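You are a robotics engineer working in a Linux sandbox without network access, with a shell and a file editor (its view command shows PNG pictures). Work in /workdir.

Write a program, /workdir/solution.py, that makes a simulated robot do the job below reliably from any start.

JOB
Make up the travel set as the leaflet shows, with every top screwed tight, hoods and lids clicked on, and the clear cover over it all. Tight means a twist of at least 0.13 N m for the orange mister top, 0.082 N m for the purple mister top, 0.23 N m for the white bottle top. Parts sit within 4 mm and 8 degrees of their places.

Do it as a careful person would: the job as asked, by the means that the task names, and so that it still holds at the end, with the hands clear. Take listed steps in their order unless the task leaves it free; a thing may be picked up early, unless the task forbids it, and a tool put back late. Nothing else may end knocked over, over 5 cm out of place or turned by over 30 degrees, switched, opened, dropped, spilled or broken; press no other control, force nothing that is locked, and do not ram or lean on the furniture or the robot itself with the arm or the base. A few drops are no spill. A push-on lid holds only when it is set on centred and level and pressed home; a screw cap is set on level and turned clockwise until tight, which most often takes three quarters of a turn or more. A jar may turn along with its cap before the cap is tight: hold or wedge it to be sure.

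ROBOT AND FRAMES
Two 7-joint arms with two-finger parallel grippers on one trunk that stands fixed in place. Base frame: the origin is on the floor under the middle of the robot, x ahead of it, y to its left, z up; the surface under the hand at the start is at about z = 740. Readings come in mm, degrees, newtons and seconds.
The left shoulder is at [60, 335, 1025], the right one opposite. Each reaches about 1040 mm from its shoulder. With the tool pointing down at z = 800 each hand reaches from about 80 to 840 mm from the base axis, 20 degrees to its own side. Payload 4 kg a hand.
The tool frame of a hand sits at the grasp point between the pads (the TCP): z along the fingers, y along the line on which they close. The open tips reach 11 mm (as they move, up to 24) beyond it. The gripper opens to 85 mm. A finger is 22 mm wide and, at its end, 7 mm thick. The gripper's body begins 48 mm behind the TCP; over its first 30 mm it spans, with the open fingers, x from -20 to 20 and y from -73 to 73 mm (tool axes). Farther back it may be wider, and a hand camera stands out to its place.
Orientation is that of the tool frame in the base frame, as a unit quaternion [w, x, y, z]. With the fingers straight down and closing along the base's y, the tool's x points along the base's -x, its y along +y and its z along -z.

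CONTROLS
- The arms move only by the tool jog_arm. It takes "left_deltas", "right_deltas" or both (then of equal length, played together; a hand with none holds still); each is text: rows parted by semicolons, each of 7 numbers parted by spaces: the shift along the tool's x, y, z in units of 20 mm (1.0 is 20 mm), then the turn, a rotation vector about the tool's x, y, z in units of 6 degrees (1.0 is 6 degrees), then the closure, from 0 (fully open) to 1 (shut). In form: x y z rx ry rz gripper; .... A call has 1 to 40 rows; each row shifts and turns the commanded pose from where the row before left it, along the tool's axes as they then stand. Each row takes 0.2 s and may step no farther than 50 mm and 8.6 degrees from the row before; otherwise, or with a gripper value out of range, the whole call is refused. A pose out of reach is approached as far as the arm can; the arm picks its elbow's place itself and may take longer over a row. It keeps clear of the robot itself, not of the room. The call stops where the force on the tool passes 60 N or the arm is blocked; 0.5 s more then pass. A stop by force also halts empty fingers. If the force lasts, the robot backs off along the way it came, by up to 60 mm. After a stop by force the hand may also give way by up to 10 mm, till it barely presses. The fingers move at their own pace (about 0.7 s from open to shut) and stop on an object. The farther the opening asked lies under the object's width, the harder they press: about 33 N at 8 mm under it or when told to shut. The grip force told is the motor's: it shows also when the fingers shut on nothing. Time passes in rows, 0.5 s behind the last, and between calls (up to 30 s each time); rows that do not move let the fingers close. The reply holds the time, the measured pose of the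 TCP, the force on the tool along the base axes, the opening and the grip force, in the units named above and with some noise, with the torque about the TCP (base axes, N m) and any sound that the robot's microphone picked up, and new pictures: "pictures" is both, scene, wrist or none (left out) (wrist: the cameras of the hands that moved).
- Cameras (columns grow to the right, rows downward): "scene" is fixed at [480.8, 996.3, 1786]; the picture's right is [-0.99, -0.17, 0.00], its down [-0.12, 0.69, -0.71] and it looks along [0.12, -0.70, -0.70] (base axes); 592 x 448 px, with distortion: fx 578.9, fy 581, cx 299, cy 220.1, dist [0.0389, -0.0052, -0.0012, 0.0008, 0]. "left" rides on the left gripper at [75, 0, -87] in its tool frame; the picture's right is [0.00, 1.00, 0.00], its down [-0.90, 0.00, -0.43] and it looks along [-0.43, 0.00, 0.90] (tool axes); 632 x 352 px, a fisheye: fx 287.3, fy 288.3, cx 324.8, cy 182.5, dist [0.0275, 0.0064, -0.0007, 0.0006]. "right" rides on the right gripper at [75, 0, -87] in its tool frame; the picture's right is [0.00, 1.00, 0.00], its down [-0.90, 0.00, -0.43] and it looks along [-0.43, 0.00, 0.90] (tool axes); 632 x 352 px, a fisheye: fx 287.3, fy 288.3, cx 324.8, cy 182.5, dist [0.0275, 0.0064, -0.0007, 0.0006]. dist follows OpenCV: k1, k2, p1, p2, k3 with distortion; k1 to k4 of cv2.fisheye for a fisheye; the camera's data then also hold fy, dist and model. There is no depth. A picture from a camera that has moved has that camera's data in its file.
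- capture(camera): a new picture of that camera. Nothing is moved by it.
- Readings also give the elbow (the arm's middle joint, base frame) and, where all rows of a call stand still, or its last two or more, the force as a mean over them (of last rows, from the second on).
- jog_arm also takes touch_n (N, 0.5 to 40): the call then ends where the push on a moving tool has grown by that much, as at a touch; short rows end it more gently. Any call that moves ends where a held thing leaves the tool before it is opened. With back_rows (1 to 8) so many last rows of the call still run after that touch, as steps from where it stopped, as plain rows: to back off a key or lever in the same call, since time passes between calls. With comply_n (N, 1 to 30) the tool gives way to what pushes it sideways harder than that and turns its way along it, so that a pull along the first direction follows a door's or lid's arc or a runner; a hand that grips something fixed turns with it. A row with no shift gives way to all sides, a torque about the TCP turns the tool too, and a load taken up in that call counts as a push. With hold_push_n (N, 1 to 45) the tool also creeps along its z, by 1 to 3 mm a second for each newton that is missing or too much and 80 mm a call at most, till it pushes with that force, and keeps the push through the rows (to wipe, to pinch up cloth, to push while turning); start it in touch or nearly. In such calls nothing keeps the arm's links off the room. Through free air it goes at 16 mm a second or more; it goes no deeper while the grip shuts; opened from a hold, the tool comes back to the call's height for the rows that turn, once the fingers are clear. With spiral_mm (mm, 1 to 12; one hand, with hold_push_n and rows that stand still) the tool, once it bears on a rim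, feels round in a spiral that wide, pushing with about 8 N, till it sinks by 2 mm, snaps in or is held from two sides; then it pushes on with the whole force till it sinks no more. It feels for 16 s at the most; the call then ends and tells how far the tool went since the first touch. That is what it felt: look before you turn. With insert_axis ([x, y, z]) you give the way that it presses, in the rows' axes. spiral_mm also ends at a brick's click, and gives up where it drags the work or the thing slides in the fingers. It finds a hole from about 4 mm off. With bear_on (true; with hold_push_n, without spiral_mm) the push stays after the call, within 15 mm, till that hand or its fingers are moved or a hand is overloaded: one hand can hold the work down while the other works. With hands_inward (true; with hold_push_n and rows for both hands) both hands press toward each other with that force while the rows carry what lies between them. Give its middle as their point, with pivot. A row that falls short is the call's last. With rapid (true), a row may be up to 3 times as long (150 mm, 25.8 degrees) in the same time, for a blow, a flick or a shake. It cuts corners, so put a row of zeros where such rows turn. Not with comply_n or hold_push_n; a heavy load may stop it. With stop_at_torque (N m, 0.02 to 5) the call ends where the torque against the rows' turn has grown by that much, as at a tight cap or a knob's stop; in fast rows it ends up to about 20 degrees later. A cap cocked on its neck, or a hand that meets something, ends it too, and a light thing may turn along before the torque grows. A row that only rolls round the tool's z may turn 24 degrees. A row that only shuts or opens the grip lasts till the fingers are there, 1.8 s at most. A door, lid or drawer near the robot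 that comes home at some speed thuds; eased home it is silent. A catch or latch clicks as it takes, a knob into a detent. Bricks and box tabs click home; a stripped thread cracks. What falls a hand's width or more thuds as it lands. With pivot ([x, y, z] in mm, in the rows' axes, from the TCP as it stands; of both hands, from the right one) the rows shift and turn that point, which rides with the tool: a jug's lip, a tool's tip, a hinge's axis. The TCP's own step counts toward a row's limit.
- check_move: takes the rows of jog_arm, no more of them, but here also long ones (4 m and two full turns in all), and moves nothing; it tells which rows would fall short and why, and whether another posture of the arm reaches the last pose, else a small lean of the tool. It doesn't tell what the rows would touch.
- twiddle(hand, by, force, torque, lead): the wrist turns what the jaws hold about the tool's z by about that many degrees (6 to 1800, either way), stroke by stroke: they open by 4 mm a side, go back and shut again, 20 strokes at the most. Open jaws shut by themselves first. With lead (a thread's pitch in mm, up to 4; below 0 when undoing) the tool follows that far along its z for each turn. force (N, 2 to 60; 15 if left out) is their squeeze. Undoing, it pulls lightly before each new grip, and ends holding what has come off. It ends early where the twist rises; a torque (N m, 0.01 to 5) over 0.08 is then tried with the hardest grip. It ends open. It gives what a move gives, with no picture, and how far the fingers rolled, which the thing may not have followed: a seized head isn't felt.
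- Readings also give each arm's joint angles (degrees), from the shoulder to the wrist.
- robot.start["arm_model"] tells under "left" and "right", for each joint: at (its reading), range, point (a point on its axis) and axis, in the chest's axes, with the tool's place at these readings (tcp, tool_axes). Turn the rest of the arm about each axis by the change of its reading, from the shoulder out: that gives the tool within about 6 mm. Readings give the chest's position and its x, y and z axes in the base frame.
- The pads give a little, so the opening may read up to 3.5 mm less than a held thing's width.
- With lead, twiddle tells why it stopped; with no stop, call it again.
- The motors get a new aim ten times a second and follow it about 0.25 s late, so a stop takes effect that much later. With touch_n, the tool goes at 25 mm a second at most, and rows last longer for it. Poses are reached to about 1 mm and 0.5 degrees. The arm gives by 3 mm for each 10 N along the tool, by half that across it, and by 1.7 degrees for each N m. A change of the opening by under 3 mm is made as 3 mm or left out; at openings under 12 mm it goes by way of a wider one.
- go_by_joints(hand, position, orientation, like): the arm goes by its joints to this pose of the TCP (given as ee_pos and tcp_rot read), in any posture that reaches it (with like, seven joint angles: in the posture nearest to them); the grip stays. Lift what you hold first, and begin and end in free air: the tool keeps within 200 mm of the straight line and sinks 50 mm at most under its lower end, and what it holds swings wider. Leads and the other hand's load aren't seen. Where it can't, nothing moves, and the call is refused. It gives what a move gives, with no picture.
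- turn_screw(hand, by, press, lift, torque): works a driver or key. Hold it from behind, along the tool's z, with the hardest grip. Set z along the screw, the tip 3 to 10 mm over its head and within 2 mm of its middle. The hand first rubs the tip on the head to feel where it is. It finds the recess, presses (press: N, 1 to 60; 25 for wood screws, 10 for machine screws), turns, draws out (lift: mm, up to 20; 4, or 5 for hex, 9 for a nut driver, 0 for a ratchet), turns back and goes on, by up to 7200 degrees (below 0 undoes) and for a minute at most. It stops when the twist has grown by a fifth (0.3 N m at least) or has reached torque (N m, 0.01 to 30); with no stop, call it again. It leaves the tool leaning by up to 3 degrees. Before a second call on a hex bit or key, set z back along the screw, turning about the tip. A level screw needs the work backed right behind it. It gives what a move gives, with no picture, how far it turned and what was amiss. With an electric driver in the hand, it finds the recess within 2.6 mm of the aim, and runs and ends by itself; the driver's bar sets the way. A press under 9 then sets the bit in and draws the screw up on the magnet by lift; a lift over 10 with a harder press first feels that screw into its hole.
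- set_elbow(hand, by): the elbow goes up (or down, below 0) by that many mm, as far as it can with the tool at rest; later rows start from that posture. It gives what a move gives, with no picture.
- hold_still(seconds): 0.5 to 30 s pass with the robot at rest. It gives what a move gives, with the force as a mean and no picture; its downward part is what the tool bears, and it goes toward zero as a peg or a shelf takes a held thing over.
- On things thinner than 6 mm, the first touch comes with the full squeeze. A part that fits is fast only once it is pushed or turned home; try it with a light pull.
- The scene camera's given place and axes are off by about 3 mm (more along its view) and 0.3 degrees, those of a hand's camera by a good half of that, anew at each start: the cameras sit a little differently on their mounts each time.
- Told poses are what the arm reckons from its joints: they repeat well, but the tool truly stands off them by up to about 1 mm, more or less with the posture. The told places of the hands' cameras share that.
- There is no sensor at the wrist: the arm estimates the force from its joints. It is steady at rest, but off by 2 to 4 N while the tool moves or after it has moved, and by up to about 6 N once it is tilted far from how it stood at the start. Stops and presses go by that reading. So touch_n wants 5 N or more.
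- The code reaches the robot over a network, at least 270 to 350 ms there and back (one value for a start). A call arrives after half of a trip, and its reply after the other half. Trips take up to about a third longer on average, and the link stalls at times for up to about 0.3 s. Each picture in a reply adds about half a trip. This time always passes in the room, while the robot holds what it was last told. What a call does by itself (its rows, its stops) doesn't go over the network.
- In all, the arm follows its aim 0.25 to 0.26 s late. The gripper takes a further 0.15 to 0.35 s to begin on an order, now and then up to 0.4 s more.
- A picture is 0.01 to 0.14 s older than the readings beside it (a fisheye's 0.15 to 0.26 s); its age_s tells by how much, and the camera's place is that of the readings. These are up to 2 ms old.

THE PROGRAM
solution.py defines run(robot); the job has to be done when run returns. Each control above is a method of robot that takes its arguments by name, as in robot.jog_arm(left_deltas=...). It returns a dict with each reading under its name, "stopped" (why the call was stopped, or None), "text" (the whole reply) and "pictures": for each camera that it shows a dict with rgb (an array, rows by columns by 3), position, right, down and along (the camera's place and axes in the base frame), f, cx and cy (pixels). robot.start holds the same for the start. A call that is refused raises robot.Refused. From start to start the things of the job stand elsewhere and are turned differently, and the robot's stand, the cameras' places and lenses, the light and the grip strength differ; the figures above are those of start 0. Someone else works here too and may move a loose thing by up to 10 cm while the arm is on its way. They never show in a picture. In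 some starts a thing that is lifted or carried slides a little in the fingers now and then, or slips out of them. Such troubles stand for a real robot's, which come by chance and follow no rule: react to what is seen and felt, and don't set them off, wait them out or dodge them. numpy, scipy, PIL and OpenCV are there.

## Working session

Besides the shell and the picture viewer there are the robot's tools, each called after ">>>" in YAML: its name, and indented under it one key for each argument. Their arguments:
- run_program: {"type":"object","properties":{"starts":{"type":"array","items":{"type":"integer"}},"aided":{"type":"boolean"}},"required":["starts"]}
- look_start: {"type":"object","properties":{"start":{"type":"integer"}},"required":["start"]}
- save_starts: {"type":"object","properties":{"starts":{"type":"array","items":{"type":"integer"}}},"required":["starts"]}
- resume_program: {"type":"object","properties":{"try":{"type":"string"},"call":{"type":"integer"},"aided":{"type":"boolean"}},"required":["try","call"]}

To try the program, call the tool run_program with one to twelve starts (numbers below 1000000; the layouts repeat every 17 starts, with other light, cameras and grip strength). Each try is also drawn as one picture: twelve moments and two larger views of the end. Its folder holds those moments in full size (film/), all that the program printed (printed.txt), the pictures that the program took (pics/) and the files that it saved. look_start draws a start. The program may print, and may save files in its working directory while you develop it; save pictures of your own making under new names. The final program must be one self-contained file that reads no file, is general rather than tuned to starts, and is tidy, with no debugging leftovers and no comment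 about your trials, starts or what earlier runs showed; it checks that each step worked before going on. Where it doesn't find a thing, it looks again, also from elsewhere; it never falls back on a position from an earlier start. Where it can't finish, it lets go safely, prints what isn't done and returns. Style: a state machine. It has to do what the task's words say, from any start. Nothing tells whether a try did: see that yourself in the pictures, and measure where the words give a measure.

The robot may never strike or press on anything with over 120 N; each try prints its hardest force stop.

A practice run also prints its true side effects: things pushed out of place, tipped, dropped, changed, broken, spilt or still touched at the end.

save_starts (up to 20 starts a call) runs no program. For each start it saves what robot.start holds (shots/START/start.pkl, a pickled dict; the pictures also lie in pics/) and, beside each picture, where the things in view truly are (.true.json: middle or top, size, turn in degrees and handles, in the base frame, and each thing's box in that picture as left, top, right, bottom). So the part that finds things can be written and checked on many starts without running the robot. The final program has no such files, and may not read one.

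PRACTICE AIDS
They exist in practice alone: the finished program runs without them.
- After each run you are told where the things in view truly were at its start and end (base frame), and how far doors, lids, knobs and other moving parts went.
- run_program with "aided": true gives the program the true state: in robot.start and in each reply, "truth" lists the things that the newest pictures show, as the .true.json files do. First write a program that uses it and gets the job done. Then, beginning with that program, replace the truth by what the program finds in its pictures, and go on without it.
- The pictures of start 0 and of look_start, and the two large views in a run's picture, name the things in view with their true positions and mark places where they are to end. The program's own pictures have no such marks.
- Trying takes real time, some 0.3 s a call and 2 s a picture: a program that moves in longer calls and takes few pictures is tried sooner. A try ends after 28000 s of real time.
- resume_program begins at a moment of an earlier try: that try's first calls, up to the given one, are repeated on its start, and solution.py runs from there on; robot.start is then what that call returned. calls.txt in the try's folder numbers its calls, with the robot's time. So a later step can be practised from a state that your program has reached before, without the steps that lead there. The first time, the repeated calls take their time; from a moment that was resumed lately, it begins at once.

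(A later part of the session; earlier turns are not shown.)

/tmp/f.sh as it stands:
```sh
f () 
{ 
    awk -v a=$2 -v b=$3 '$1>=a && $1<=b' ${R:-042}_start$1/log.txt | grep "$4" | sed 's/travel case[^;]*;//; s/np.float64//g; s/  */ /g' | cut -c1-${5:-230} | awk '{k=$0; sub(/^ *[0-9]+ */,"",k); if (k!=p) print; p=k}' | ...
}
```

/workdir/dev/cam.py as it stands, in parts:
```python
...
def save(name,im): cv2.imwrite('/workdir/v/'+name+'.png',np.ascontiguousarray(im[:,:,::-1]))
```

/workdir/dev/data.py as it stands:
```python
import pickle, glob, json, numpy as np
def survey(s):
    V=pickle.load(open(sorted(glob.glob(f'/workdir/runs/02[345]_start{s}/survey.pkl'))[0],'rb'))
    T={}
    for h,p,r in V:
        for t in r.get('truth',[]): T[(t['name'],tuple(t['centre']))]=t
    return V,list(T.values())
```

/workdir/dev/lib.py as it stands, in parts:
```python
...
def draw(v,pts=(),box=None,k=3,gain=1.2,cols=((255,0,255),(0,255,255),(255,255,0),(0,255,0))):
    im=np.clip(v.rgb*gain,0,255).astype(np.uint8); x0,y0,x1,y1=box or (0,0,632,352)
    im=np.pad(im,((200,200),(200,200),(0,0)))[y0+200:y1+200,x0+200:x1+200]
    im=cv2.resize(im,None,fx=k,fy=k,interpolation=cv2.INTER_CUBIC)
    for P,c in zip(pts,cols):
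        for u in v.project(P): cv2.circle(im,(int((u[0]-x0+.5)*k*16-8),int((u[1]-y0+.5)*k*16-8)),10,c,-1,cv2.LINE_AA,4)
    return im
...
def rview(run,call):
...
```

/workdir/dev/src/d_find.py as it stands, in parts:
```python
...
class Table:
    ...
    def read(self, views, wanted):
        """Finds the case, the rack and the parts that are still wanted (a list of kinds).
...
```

```bash
cd /workdir; cat dev/src/d_find.py
```

```text
class Chart:
    """A grid over part of the table, onto which pictures are laid out at a chosen height."""

    def __init__(self, low, high, pitch):
        self.pitch = pitch
        self.x, self.y = np.meshgrid(np.arange(low[0], high[0], pitch), np.arange(low[1], high[1], pitch))

    @classmethod
    def around(cls, xy, reach, pitch):
        return cls(np.subtract(xy[:2], reach), np.add(xy[:2], reach), pitch)

    def pixels(self, view, z):
        return view.project(np.stack([self.x, self.y, np.full_like(self.x, z)], -1))

    def offsets(self, reach):
        steps = np.arange(-math.ceil(reach / self.pitch), math.ceil(reach / self.pitch) + 1) * self.pitch
        return np.meshgrid(steps, steps)

    @staticmethod
    def average(values, free, kernel):
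        """Mean of the visible values under a kernel at each place, and the share of the kernel that is visible."""
        kernel = (kernel / kernel.sum()).astype(np.float32)
        seen = cv2.filter2D(free, -1, kernel, borderType=cv2.BORDER_CONSTANT)
        return cv2.filter2D(values * free, -1, kernel, borderType=cv2.BORDER_CONSTANT) / (seen + 0.05), seen

    def disc(self, view, likeness, radius, z):
        pixels = self.pixels(view, z)
        return self.average(view.sample(likeness, pixels), view.sample(view.free, pixels),
                            np.hypot(*self.offsets(radius)) <= max(radius, self.pitch))

    def ring(self, view, picture, radius, z):
        """How well the edges round each place follow a circle (-1 to 1), and the share of it that is visible."""
        pixels = self.pixels(view, z)
        image, free = view.sample(picture, pixels), view.sample(view.free, pixels)
        gx, gy = (cv2.Sobel(image, -1, a, 1 - a, scale=0.125 / self.pitch) for a in (1, 0))
        energy = (gx * gx + gy * gy).sum(2) + 0.04 ** 2
        dx, dy = self.offsets(radius + 2 * self.pitch)
        band = np.exp(-0.5 * ((np.hypot(dx, dy) - radius) / (0.6 * self.pitch)) ** 2)
        band, angle = (band / band.sum()).astype(np.float32), 2 * np.arctan2(dy, dx).astype(np.float32)
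        fit = (cv2.filter2D((gx * gx - gy * gy).sum(2) / energy * free, -1, band * np.cos(angle))
               + cv2.filter2D(2 * (gx * gy).sum(2) / energy * free, -1, band * np.sin(angle)))
        seen = cv2.filter2D(free, -1, band, borderType=cv2.BORDER_CONSTANT)
        return fit / (seen + 0.05), seen

    def weight(self, view, z):
        """Views from close above count most."""
        drop = max(view.origin[2] - z, 1.0)
        return (drop ** 2 / (drop ** 2 + (self.x - view.origin[0]) ** 2 + (self.y - view.origin[1]) ** 2)) ** 2

    def peaks(self, score, count, spacing):
        score, found = score.copy(), []
        for _ in range(count):
            index = np.unravel_index(np.argmax(score), score.shape)
            found.append((np.array([self.x[index], self.y[index]]), float(score[index])))
            score[np.hypot(self.x - self.x[index], self.y - self.y[index]) < spacing] = -1
        return found


def evidence(views, chart, kind, foot):
    """For each place of a chart, how much the views speak for such a thing standing there (0 to 1)."""
    total, weights = np.zeros_like(chart.x), 0.0
    levels = np.array((0.7, 0.8, 0.9) if kind in STICKS else (0.15, 0.45, 0.7)) * kind.height
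    for view in views:
        weight = chart.weight(view, foot + kind.height)
        if weight.max() < 0.1:
            continue
        likeness = view.likeness(kind.colour)
        discs = [chart.disc(view, likeness, (0.3 if kind is SPATULA else 0.85) * kind.radius_at(h), foot + h)
                 for h in levels]
        picture = 3 * view.detail() if kind is MISTER else view.log
        rings = [chart.ring(view, picture, r, foot + h) for r, h in kind.rings]
        colour = np.mean([value for value, _ in discs], 0)
        shape = np.maximum(0, np.mean([value for value, _ in rings], 0)) if rings else colour
        weight = weight * np.mean([seen for _, seen in discs + rings], 0) ** 3
        total = total + weight * np.sqrt(np.maximum(0, colour * shape))
        weights = weights + weight
    return (total / (weights + 0.1)) ** 2


def find_fixture(views, chart, kind):
    """The likeliest place of a box-like thing, and how well it fits there (0 to 1)."""
    layers = []
    for *_, z in kind.marks:
        total, weights = 0.0, 0.0
        for view in views:
            pixels = chart.pixels(view, z)
            weight = chart.weight(view, z) * view.sample(view.free, pixels)
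            total, weights = total + weight * view.sample(view.likeness(kind.colour), pixels), weights + weight
        layers.append((total / (weights + 0.01)).astype(np.float32))
    dx, dy = chart.offsets(max(math.hypot(max(-a, b), w / 2) for a, b, w, _ in kind.marks) + 12)
    best = (-1.0, None, None)
    for yaw in np.arange(-90, 90, 3.0):
        u, v = np.tensordot(turn(-yaw)[:2, :2], (dx, dy), 1)
        score = 0.0
        for layer, (a, b, w, _) in zip(layers, kind.marks):
            out = np.maximum(np.abs(u - (a + b) / 2) - (b - a) / 2, np.abs(v) - w / 2)
            inside = np.clip(0.5 - out / chart.pitch, 0, 1)
            border = np.clip(0.5 - (out - 10) / chart.pitch, 0, 1) - inside
            kernel = inside / inside.sum() - 0.7 * border / border.sum()
            score = score + cv2.filter2D(layer, -1, kernel.astype(np.float32), borderType=cv2.BORDER_CONSTANT)
        (xy, value), = chart.peaks(score / len(layers), 1, 1)
        best = max(best, (value, xy, yaw), key=lambda entry: entry[0])
    return Thing(kind, best[1], TABLE, best[2]), best[0]


def fit_case(views, case, reaches=(9, 6, 4, 2.5, 1.5)):
    """Refines the place of the case by its plate and its wells. Returns it with the support."""
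    rims = [circle(r, PLATE, int(12 + 1.5 * r)) for _, _, r, _ in WELLS]
    points, tangents = joined([rectangle(302, 126, PLATE, 5)]
                              + [(p + (*well[:2], 0), t) for (p, t), well in zip(rims, WELLS)])

    def model(values, _):
        axes = turn(values[2])
        return points @ axes.T + point(values, values[3]), tangents @ axes.T, 1.0

    values, support = fit_edges(views, model, (*case.xy, case.yaw, 0.0), (8, 8, 4, 1), reaches)
    return Thing(CASE, values[:2], TABLE, values[2]), support


def fit_part(views, part, freedom, reaches=(3, 2, 1.5), heading=0.0, pivot=0.0):
    """Refines the place of a part by its edges. Returns it with the support.

    freedom is how far it may be expected to shift and to turn, about the point at the height of the pivot,
    along and about three axes: that of the heading, that across it and the vertical.
    """
    kind, frame, own = part.kind, turn(heading), part.frame
    edges = {view: outline(kind, (view.origin - part.centre()) @ own) for view in views}

    def placement(values):
        axes = Rotation.from_rotvec(frame @ values[3:6], degrees=True).as_matrix() @ own
        return part.centre(pivot) + frame @ values[:3] - pivot * axes[:, 2], axes

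    def model(values, view):
        foot, axes = placement(values)
        points, tangents, shown = edges[view]
        outward = np.where(np.abs(tangents[:, 2:]) < 0.1, np.cross(tangents, UP), unit(points * (1, 1, 0)))
        return (points + values[6] * outward) @ axes.T + foot, tangents @ axes.T, shown

    spin = freedom[5] if kind in (COVER, SPATULA) or not part.upright else 0.01
    values, support = fit_edges(views, model, np.zeros(7), (*freedom[:5], spin, 0.3), reaches)
    foot, axes = placement(values)
    spun = swung(axes[:, 2]).T @ axes[:, 0]
    yaw = part.yaw + wrap(azimuth(spun) - part.yaw)
    return Thing(kind, foot[:2], foot[2], yaw, tuple(axes[:, 2])), support


def best_fit(views, guesses, *arguments, **options):
    return max((fit_part(views, guess, *arguments, **options) for guess in guesses), key=lambda fit: fit[1])


def fit_swung(views, part, pivot, heading):
    """Finds a part that may have swung about the point at which fingers with some heading hold it."""
    ahead, across, _ = turn(heading).T
    guesses = []
    for pitch, shift, drop in itertools.product(range(-27, 28, 3), (-3, 0, 3), (0, 5)):
        axis = Rotation.from_rotvec(pitch * across, degrees=True).apply(part.axis)
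        foot = part.centre(pivot) + shift * ahead - (pivot + drop) * axis
        guesses.append(replace(part, xy=foot[:2], foot=foot[2], axis=tuple(axis)))
    return best_fit(views, guesses, (2, 1.5, 2, 0.5, 2, 1), heading=heading, pivot=pivot)


def stands_in_place(view, part):
    """Whether a view from above shows a part where it should be. A thin one may lean a little in its well."""
    guesses, play = [part], 0
    if part.kind in STICKS:
        guesses += [replace(part, axis=tuple(-attitude(heading, 4)[:, 2])) for heading in range(0, 360, 60)]
        play = 4
    seen, support = best_fit([view], guesses, (2, 2, 0.5, 1, 1, 3), (5, 3, 2, 1.5), pivot=part.kind.height)
    return support > 0.25 and apart(seen.top, part.xy) < 5 + play


def right_way_round(views, hood):
    """A hood's wall is see-through. Its closed end has the full colour from above, and looks pale from the side."""
    tint = np.array(COLOURS[hood.kind.colour][0])

    def depth_of_colour(part):
        disc = part.top + np.vstack([circle(radius, -0.5, 12)[0] for radius in (3, 7)]) @ part.frame.T
        seen = [(view, view.project(disc)) for view in views]
        colours = [(view.sample(view.log, at) - view.table)[view.sample(view.free, at) > 0.99] for view, at in seen]
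        return (chroma(np.vstack(colours)) @ tint).mean() / (tint @ tint)

    standing, inverted = sorted((hood, hood.flipped), key=lambda part: part.tilt)
    if standing.tilt < 45:
        return standing if depth_of_colour(standing) > 0.73 else inverted
    return min(standing, inverted, key=depth_of_colour)


class Search:
    """The search for a round part that may stand, lie or lean in any way, among things whose places are known."""

    def __init__(self, views, kind, things):
        self.kind, self.things = kind, things
        alike = [thing for thing in things if thing.kind.colour == kind.colour or kind is MISTER and thing.kind is not CASE]
        self.views = [view.without(alike) for view in views]
        self.maps = [self._maps(view) for view in self.views]
        self.random = np.random.default_rng(0)
        self.centre = (kind.height - kind.tail) / 2
        eyes = [self.centre * UP + 200 * np.array([0, math.sin(a), math.cos(a)]) for a in np.radians(np.arange(0, 181, 5))]
        self.points, self.tangents, self.shown = map(np.array, zip(*(outline(kind, eye, 4.5) for eye in eyes)))
        self.body = np.vstack([circle(0.7 * (3 if kind is SPATULA else kind.radius_at(h)), h, 5)[0] @ turn(12 * i)
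                               for i, h in enumerate(np.quantile(kind.tinted, np.linspace(0, 1, 6)))])

    def _maps(self, view):
        """For each pixel the grain, the likeness to the part's colour, and whether it can be seen."""
        grain = view.grain()
        if self.kind is MISTER:
            # Clear plastic shows as a tangle of edges that run every way.
            tangle = (cv2.GaussianBlur(np.linalg.norm(grain, axis=2), (0, 0), 4)
                      - np.linalg.norm(cv2.GaussianBlur(grain, (0, 0), 4), axis=2))
            likeness = np.clip(10 * tangle - 0.2, 0, 1) * (view.log[..., 1] > view.table[1] - 0.7)
        else:
            likeness = view.likeness(self.kind.colour)
        return (np.dstack([grain, likeness, view.free]) * view.free[..., None]).astype(np.float32)

    def scores(self, middles, axes, blur):
        """How well each of many placements agrees with the edges and the colours in the views (0 to 1)."""
        edges = colours = weights = 0.0
        for view, maps in zip(self.views, self.maps):
            maps = cv2.GaussianBlur(maps, (0, 0), blur)
            eye = view.origin - middles
            index = np.rint(np.degrees(np.arccos((unit(eye) * axes).sum(1))) / 5).astype(int)
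            across = unit(np.cross(axes, eye))
            frames, feet = np.stack([-across, np.cross(across, axes), axes], 1), (middles - self.centre * axes)[:, None]
            points, shown = feet + self.points[index] @ frames, self.shown[index]
            pixels = view.project(points)
            u, v = np.moveaxis(unit(view.project(points + 0.2 * self.tangents[index] @ frames) - pixels), -1, 0)
            seen, inside = view.sample(maps, pixels), view.sample(maps, view.project(feet + self.body @ frames))
            agreement = np.clip(2.5 * blur * ((v * v - u * u) * seen[..., 0] - 2 * u * v * seen[..., 1]), -0.3, 1)
            weight = (eye[:, 2] ** 2 / (eye ** 2).sum(1)) ** 2
            edges = edges + weight * (agreement * shown).sum(1) / (0.5 * shown.sum(1) + 0.5 * self.shown.sum(1).mean())
            colours = colours + weight * inside[..., 2].mean(1)
            weights = weights + weight * inside[..., 3].mean(1)
        return np.maximum(edges, 0) * np.sqrt(colours / (weights + 0.3)) / (weights + 0.3)

    def seeds(self, chart, count=120):
        """The places where the part's colour is seen from all sides, other than inside known things."""
        levels, scores = np.arange(TABLE + 5, 880, 8.0), []
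        likeness = [cv2.GaussianBlur(maps[..., 2:], (0, 0), 3) for maps in self.maps]
        for z in levels:
            total = sum(chart.weight(view, z)[..., None] * view.sample(image, chart.pixels(view, z))
                        for view, image in zip(self.views, likeness))
            scores.append(total[..., 0] / (total[..., 1] + 0.3) * (chart.x > TABLE_EDGE))
        places = np.stack(np.broadcast_arrays(chart.x, chart.y, levels[:, None, None]), -1).reshape(-1, 3)
        places, found = places[np.argsort(-np.ravel(scores))[:40 * count]], []
        for thing in self.things:
            places = places[thing.distance(places) > (-22 if thing.kind is CASE else 0)]
        while len(places) and len(found) < count:
            found.append(places[0])
            places = places[np.linalg.norm(places - places[0], axis=1) > 0.5 * self.kind.radius + 3]
        return np.reshape(found, (-1, 3))

    def grounded(self, middles, axes):
        """The placements, raised where they would reach into the table."""
        radii, heights = np.array(self.kind.profile).T
        lowest = ((heights - self.centre) * axes[:, 2:] - radii * np.hypot(axes[:, :1], axes[:, 1:2])).min(1)
        return middles + np.maximum(0, TABLE - 1 - middles[:, 2] - lowest)[:, None] * UP

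    @staticmethod
    def fittest(middles, axes, scores, count):
        """The best placements that differ from each other."""
        order, kept = np.argsort(-scores), []
        while len(order) and len(kept) < count:
            kept.append(order[0])
            order = order[(np.linalg.norm(middles[order] - middles[order[0]], axis=1) > 6) | (axes[order] @ axes[order[0]] < 0.95)]
        return middles[kept], axes[kept]

    def best(self, chart):
        """The likeliest placement and its score."""
        seeds, lever = np.repeat(self.seeds(chart), 50, 0), self.centre - np.mean(self.kind.tinted)
        if not len(seeds):
            return None, 0.0
        axes = unit(self.random.normal(size=seeds.shape) * np.resize([(1, 1, 0.2), (1, 1, 1), (0.1, 0.1, 1)], seeds.shape))
        middles = self.grounded(seeds + lever * axes, axes)
        scores = self.scores(middles, axes, 4.0)
        for count, step in zip(np.geomspace(150, 8, 10).astype(int), np.geomspace(1, 0.15, 10)):
            middles, axes = (np.repeat(values, 2400 // count, 0) for values in self.fittest(middles, axes, scores, count))
            tinted, sway = middles - lever * axes, step * self.random.uniform(size=(len(axes), 1))
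            axes = unit(axes + 0.4 * sway * self.random.normal(size=axes.shape))
            middles = tinted + 8 * sway * self.random.normal(size=axes.shape) + lever * axes
            axes[::4] *= -1
            middles = self.grounded(middles, axes)
            scores = self.scores(middles, axes, 0.5 + 3 * step)
        fits = [fit_part(self.views, Thing.about(self.kind, middle, axis, azimuth(axis) + 90), (2, 2, 2, 6, 6, 6),
                         pivot=self.centre)[0] for middle, axis in zip(*self.fittest(middles, axes, scores, 6))]
        fits += [fit.flipped for fit in fits]
        scores = self.scores(np.array([fit.middle for fit in fits]), np.array([fit.axis for fit in fits]), 0.9)
        return fits[np.argmax(scores)], scores.max()


class Table:
    """What is known of the things on the table."""

    WHOLE = Chart((480, -500), (960, 620), 3)
    FRONT = Chart((490, -480), (860, 440), 2)
    REACHABLE = Chart((490, -520), (900, 520), 4)

    def __init__(self):
        self.case = self.rack = None
        self.loose, self.placed, self.refuted = [], [], []

    def things(self, without=None):
        things = [self.case, self.rack] + self.loose + [thing for _, thing in self.placed]
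        return [thing for thing in things if thing is not None and thing is not without]

    def in_well(self, well):
        return [thing for at, thing in self.placed if at == well]

    def well(self, well, case=None):
        case = case or self.case
        return case.xy if well is None else case.at(*WELLS[well][:2])

    def move_case(self, case):
        self.case = case
        for well, thing in self.placed:
            thing.xy, thing.axis = self.well(well), tuple(UP)

    def _fit_case(self, views, case, *reaches):
        """Fits the case by what its contents leave in sight."""
        contents = [replace(thing, xy=self.well(well, case)) for well, thing in self.placed if well is not None]
        return fit_case([view.without(contents, 1) for view in views], case, *reaches)

    def find_case(self, views, chart):
        rough, _ = find_fixture(views, chart, CASE)
        if self.case:
            guesses = [self.case, replace(rough, yaw=self.case.yaw + wrap(rough.yaw - self.case.yaw, 180))]
        else:
            guesses = [rough, replace(rough, yaw=rough.yaw - 180)]
        fits = [self._fit_case(sorted(views, key=lambda view: apart(view.origin, case.xy))[:4], case) for case in guesses]
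        case, support = max(fits, key=lambda fit: fit[1])
        if support < 0.3:
            raise Trouble('the case is not to be seen')
        self.move_case(case)

    def refine_case(self, view):
        """Brings the place of the case up to date from a close view."""
        case, support = self._fit_case([view], self.case)
        if support < 0.5:
            self.find_case([view], Chart.around(self.case.xy, 290, 3))
            case, support = self._fit_case([view], self.case)
        if support < 0.4:
            raise Trouble('the case is not to be seen')
        self.move_case(case)

    def confirm_case(self, view):
        case, support = self._fit_case([view], self.case, (2.5, 1.5))
        if support < 0.45 or apart(case.xy, self.case.xy) > 4:
            raise Trouble('the case is not where it was seen')

    def read(self, views, wanted):
        """Finds the case, the rack and the parts that are still wanted (a list of kinds).

        A part that doesn't stand where it stood before may have fallen, and is doubtful.
        """
        self.find_case(views, self.WHOLE)
        trusted = None if self.rack is None else [part for part in self.loose if part.in_order]
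        self.loose = []
        bare = [view.without(self.things(self.rack)) for view in views]
        self._find_rack(bare, [kind for kind in RACK_HOLES if kind in wanted], trusted)
        cover, score = find_fixture(bare, self.WHOLE, COVER)
        covers = [cover] if COVER in wanted and score > 0.15 else []
        bare = [view.without([self.rack] + self.loose) for view in bare]
        self.loose += covers
        for kind in (kind for kind in LOOSE if kind in wanted):
            if kind is MISTER:
                bare = [view.without(covers) for view in bare]
            found = self._find_standing(bare, kind, wanted.count(kind), trusted)
            self.loose += found
            bare = [view.without(found) for view in bare]
        for kind in dict.fromkeys(wanted):
            if kind is not COVER and sum(part.kind is kind for part in self.loose) < wanted.count(kind):
                part, score = Search(views, kind, self.things() + self.refuted).best(self.REACHABLE)
                if score > 0.02:
                    self.loose.append(replace(part, doubtful=True))

    @staticmethod
    def _sifted(finds, trusted):
        """The parts among some finds (part, score). More is asked of those in new places."""
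        for part, _ in finds:
            part.doubtful = trusted is not None and not any(old.kind is part.kind and apart(old.xy, part.xy) < 12 for old in trusted)
        return [part for part, score in finds if score > (0.04 if not part.doubtful else 0.06 if part.kind is MISTER else 0.12)]

    def _find_rack(self, views, contents, trusted):
        rack, _ = find_fixture(views, self.WHOLE, RACK)
        if self.rack:
            yaws = [self.rack.yaw + wrap(rack.yaw - self.rack.yaw, 180)]
        else:
            yaws = [rack.yaw, rack.yaw - 180]
        options = []
        for turned in (replace(rack, yaw=yaw) for yaw in yaws):
            charts = [Chart.around(turned.at(RACK_HOLES[kind]), 14, 1) for kind in contents]
            peaks = [chart.peaks(evidence(views, chart, kind, kind.foot), 1, 1)[0] for chart, kind in zip(charts, contents)]
            finds = [(Thing(kind, xy, kind.foot, turned.yaw), score) for kind, (xy, score) in zip(contents, peaks)]
            options.append((sum(score for _, score in finds), turned, finds))
        _, self.rack, finds = max(options, key=lambda option: option[0])
        self.loose += self._sifted(finds, trusted)

    def _find_standing(self, views, kind, count, trusted):
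        chart = self.FRONT
        score = evidence(views, chart, kind, TABLE)
        ground = np.stack([chart.x, chart.y, np.full_like(chart.x, TABLE + 1)], -1)
        for thing in self.things() + [thing for thing in self.refuted if thing.kind is kind]:
            score[thing.distance(ground) < kind.radius - 5] = 0
        return self._sifted([(Thing(kind, xy), value) for xy, value in chart.peaks(score, count, 2 * kind.radius - 2)], trusted)

    def disturbed(self, view):
        """Whether a loose thing near the hand stands elsewhere than it did."""
        for thing in self.loose:
            if thing.kind is not COVER and thing.in_order and apart(thing.xy, view.origin) < 200:
                chart = Chart.around(thing.xy, 135, 2.5)
                score = evidence([view.without(self.things(thing))], chart, thing.kind, thing.foot)
                score[chart.x < TABLE_EDGE + 8] = 0
                away = np.hypot(chart.x - thing.xy[0], chart.y - thing.xy[1])
                if score[away < 112].max() > max(0.1, 3 * score[away < 9].max()):
                    return True
        return False

    def level_under(self, part):
        """The height of the table, the case's plate or the floor of a well, whichever is under a part."""
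        for well, (_, _, radius, floor) in enumerate(WELLS):
            if apart(part.middle, self.well(well)) < max(0, radius - part.kind.radius) + 4:
                return floor
        return PLATE if self.case.distance(point(part.middle, TABLE)) < 0 else TABLE

    def examine(self, views, part):
        """Finds out from some close views how a doubtful part stands or lies. Returns it as it is."""
        kind = part.kind
        self.loose.remove(part)
        search = Search(views, kind, self.things())
        found, score = search.best(Chart.around(part.middle, 70, 4))
        if score > 0.06:
            in_hole = kind in STICKS and abs(found.axis[2]) > 0.95
            guesses = [found]
            if in_hole:
                foot = max(kind.foot, self.level_under(found))
                guesses = [Thing(kind, found.middle[:2], foot, yaw) for yaw in range(0, 180, 15)]
            found, support = best_fit(search.views, guesses, (2, 2, 2, 4, 4, 8), pivot=search.centre)
        if score <= 0.06 or support < (0.3 if kind is MISTER or in_hole else 0.42):
            self.refuted.append(part)
            raise Trouble('no %s is where one seemed to be' % kind.name)
        if kind in HOODS:
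            found = right_way_round(views, found)
        level = self.level_under(found)
        gap = found.surface()[:, 2].min() - level
        if in_hole:
            found.foot = foot
        elif abs(found.axis[2]) > 0.975 and kind not in RACK_HOLES and abs(gap) < 8.5:
            found = Thing.about(kind, found.middle, np.sign(found.axis[2]) * UP).resting(level)
        elif gap < 3.5 and (level == TABLE or gap > -6):
            found = found.resting(level)
        self.loose.append(found)
        return found

    @staticmethod
    def locate(view, part):
        """Measures the place of a part in a close view from above."""
        if part.upright:
            rough, score = Table._spot(view, part)
            guesses = [replace(rough, xy=rough.xy + shift) for shift in itertools.product((0, -2.5, 2.5), repeat=2)]
            found, support = best_fit([view], guesses, (3, 3, 0.3, 0.1, 0.1, 5), (4, 3, 2, 1.5))
        else:
            found, support = fit_part([view], part, (2, 2, 0.3, 1, 1, 3), (4, 3, 2, 1.5), pivot=np.mean(part.kind.tinted))
            score = support
        if support < (0.25 if score > 0.05 else 0.5):
            part.doubtful = True
            raise Trouble('the %s is not where it was seen' % part.kind.name)
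        part.xy, part.yaw = found.xy, found.yaw
        if not part.upright:
            part.foot, part.axis = found.foot, found.axis

    @staticmethod
    def _spot(view, part):
        """The likeliest place, near the known one, of a standing part, and how well it fits there."""
        if part.kind is COVER:
            rough, score = find_fixture([view], Chart.around(part.xy, 70, 1.5), COVER)
            return replace(rough, yaw=part.yaw + wrap(rough.yaw - part.yaw, 180)), score
        chart = Chart.around(part.xy, 20 + part.kind.radius, 1)
        score = evidence([view], chart, part.kind, part.foot) * (np.hypot(chart.x - part.xy[0], chart.y - part.xy[1]) < 16)
        crest = score >= 0.6 * score.max()
        return replace(part, xy=np.array([chart.x[crest].mean(), chart.y[crest].mean()])), score.max()
```

```bash
cd /workdir; cat > /tmp/a.py <<'E'
exec(open('/workdir/dev/lib.py').read())
R='042_start19/'
ims=[draw(rview(R,c),k=1.5) if False else cv2.resize(np.clip(rview(R,c).rgb*1.2,0,255).astype(np.uint8),None,fx=1.3,fy=1.3) for c in (756,804,810,832,839,845)]
save('a',np.vstack([np.hstack(ims[i:i+2]) for i in (0,2,4)]))
E
python /tmp/a.py; cd runs; . /tmp/f.sh; f 19 753 770 . 200 30; f 19 835 846 . 200 30
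```

```text
 753 . jog r 1775s [ 597.5 -364.1 759.8] h-18.7 l37.3 r-0.1 F [-3.2, 2.3, 2.4] o 26.8 33.1 J 
 753 == aim white bottle top at well 5
 754 . jog r 1777s [ 597.4 -364.2 789.9] h-18.9 l37.1 r-0.1 F [-2.4, 1.4, 0.4] o 26.8 32.3 J 
 755 . jog r 1782s [746.9 -87. 860.4] h20.0 l37.1 r0.2 F [-2.6, 0.2, 0.4] o 26.8 33.0 J 
 756 . jog r 1783s [746.8 -87.1 860.4] h20.0 l37.1 r0.2 F [-2.6, 0.3, 0.4] o 26.8 32.5 J 
 756 truth orange mister [746, 163] y-174 t0 [756, 862]; purple mister [754, 104] y176 t0 [756, 862]
 756 fit white bot(746.7,-87.0,840.6 y38.7 ax0.2,-0.1) -> white bot(746.7,-87.0,840.6 y38.7 ax0.2,-0.1) top [746.81 -87.07 862.6 ] s0.38
 756 case case(729.7,40.9,740.0 y-82.1 ax0.0,0.0) s0.91
 756 fit pink bott(776.9,-73.7,748.0 y-82.3 ax0.0,0.0) -> pink bott(777.0,-73.4,748.1 y-82.3 ax0.4,0.3) top [777.53 -73.01 834.13] s0.80
 756 == insert white bottle top at well 5
 757 . jog r 1785s [779. -73.7 859.8] h20.0 l37.1 r0.2 F [-1.3, 0.6, 1.7] o 26.8 32.4 J 
 758 . jog r 1787s [777.9 -72.6 861. ] h20.0 l37.2 r0.2 F [-1.0, 2.9, -0.1] o 26.8 32.4 J 
 759 . jog r 1788s [777.9 -73. 857.1] h20.0 l37.1 r0.2 F [-2.9, 2.1, 0.5] o 26.8 32.7 J 
 760 . jog r 1790s [778.6 -72.8 854. ] h20.0 l37.5 r0.3 F [-1.7, 1.5, 0.2] o 26.8 32.5 J {'touch_n': 6} ["stopped in row 6 (right hand): the force on the tool changed by as much as was asked; the comm
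 761 . jog r 1791s [777.1 -73.5 859.5] h20.0 l37.5 r0.3 F [-2.6, 0.3, -0.5] o 26.8 33.0 J 
 762 . jog r 1792s [777.2 -72.6 856.1] h20.0 l37.2 r-0.2 F [-1.7, 0.6, 1.4] o 26.8 32.8 J 
 763 . jog r 1794s [778.4 -73.2 856.2] h19.5 l37.1 r-0.1 F [-1.7, 2.0, 1.6] o 26.8 32.7 J 
 764 . jog r 1795s [778.2 -73.3 855.7] h20.0 l37.4 r0.3 F [-1.1, 1.9, 0.0] o 26.8 32.7 J 
 765 . jog r 1797s [778.1 -72.4 857.1] h20.0 l37.0 r-0.1 F [-1.7, 2.3, 0.8] o 26.8 32.2 J 
 766 . jog r 1798s [778.8 -73. 856.5] h20.0 l37.6 r0.0 F [-1.7, 1.5, -0.9] o 26.8 32.7 J 
 767 . jog r 1799s [778.7 -72.2 856.8] h19.9 l36.9 r-0.1 F [-1.0, 0.3, 0.3] o 26.8 32.9 J 
 768 . jog r 1801s [779.4 -72.2 853.7] h20.0 l37.0 r-0.1 F [-1.0, 1.1, 0.7] o 26.8 32.6 J {'touch_n': 6} ["stopped in row 5 (right hand): the force on the tool changed by as much as was asked; the com
 769 . jog r 1802s [778.8 -72.7 859.2] h19.9 l37.0 r-0.1 F [-1.1, 2.5, 0.1] o 26.8 32.7 J 
 770 . jog r 1803s [777.2 -72.3 856.5] h20.0 l37.3 r0.2 F [-1.6, 1.3, 0.2] o 26.8 32.5 J 
 835 . jog r 1951s [ 775.1 -170.7 907.4] h20.3 l31.2 r0.1 F [-1.3, 0.5, 0.0] o 85.2 0.0 J 
 835 truth orange mister [746, 163] y-174 t0 [756, 862]; purple mister [754, 104] y176 t0 [756, 862]
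 835 search white bottle top white bot(778.5,-73.2,833.4 y269.9 ax-0.4,1.3) 0.344
 835 fit white bot(778.5,-73.2,833.4 y269.9 ax-0.4,1.3) -> white bot(778.5,-73.1,833.4 y269.9 ax-0.2,0.9) top [778.41 -72.77 855.36] s0.60
 835 inspected choose white bot(778.5,-73.1,833.4 y269.9 ax-0.2,0.9)
 835 == choose white bottle top at well 5
 835 plan right white bot(778.5,-73.1,833.4 y269.9 ax-0.2,0.9) take [778.4 -72.8 852.4] h20.0 l36.9 r0.0 leave [778.9 -73. 844. ] h20.0 l37.0 r0.0 Hold(lean=37, height=19, short=0.0) 
 835 == approach white bottle top at well 5
 836 . jog r 1955s [ 774.9 -170.1 950.1] h20.5 l31.2 r0.0 F [-0.9, 1.7, 1.2] o 85.2 0.0 J 
 837 . go_ r 1957s [778.2 -72.8 950. ] h20.2 l37.0 r-0.2 F [-0.8, 2.6, 0.3] o 85.2 0.0 J [ 1 48 -38 71 49 37 -31] 
 838 . jog r 1959s [778.4 -72.6 950.3] h20.2 l37.0 r-0.2 F [-0.7, 2.9, 0.0] o 40.0 0.0 J 
 838 truth orange mister [746, 163] y-174 t0 [756, 862]; purple mister [754, 104] y176 t0 [756, 862]
 839 . jog r 1961s [778.1 -72.5 877.9] h19.7 l36.7 r0.2 F [-0.4, 2.4, 0.6] o 40.0 0.1 J 
 839 truth orange mister [746, 163] y-174 t0 [756, 862]; purple mister [754, 104] y176 t0 [756, 862]
 839 fit white bot(780.5,-76.3,833.4 y269.9 ax-0.2,0.9) -> white bot(778.3,-73.6,833.4 y269.9 ax-0.2,0.9) top [778.17 -73.31 855.36] s0.87
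 839 == grip white bottle top at well 5
 840 . jog r 1963s [778.2 -72.9 875.7] h19.7 l36.7 r0.2 F [-1.1, 2.7, 1.1] o 40.0 0.0 J 
 841 . jog r 1965s [777.6 -73.3 851.7] h19.7 l36.7 r0.2 F [-1.1, 1.9, -0.2] o 40.0 0.0 J {'touch_n': 8} 
 842 . jog r 1967s [777.6 -73.4 852.7] h19.7 l36.7 r0.2 F [-1.1, 2.1, 2.5] o 26.8 38.1 J 
 842 == aim white bottle top at well 5
 843 . jog r 1968s [777.9 -73.4 864.7] h19.7 l36.7 r0.1 F [-1.8, 2.1, 0.3] o 26.8 37.4 J 
 844 . jog r 1970s [746.1 -85.3 860.4] h20.3 l37.1 r-0.1 F [-0.4, 3.0, 2.2] o 26.8 38.3 J 
 845 . jog r 1972s [746.1 -85.3 860.4] h20.3 l37.1 r-0.1 F [-0.7, 2.9, 2.6] o 26.8 38.0 J 
 845 truth pink squeeze [759, -81] y-112 t14 [753, 848]; orange mister [745, 161] y-176 t0 [756, 862]; purple mister [751, 101] y174 t0 [756, 862]
 845 fit white bot(746.7,-85.1,841.1 y270.5 ax-0.3,0.0) -> white bot(746.9,-84.9,841.1 y270.5 ax-0.3,0.0) top [746.81 -84.93 863.11] s0.32
 845 case case(723.2,39.8,740.0 y-84.7 ax0.0,0.0) s0.87
 845 == aim white bottle top at well 5
 846 . jog r 1973s [745.7 -85. 863. ] h20.3 l36.8 r-0.1 F [-1.3, 3.0, -0.9] o 26.8 38.2 J 
```

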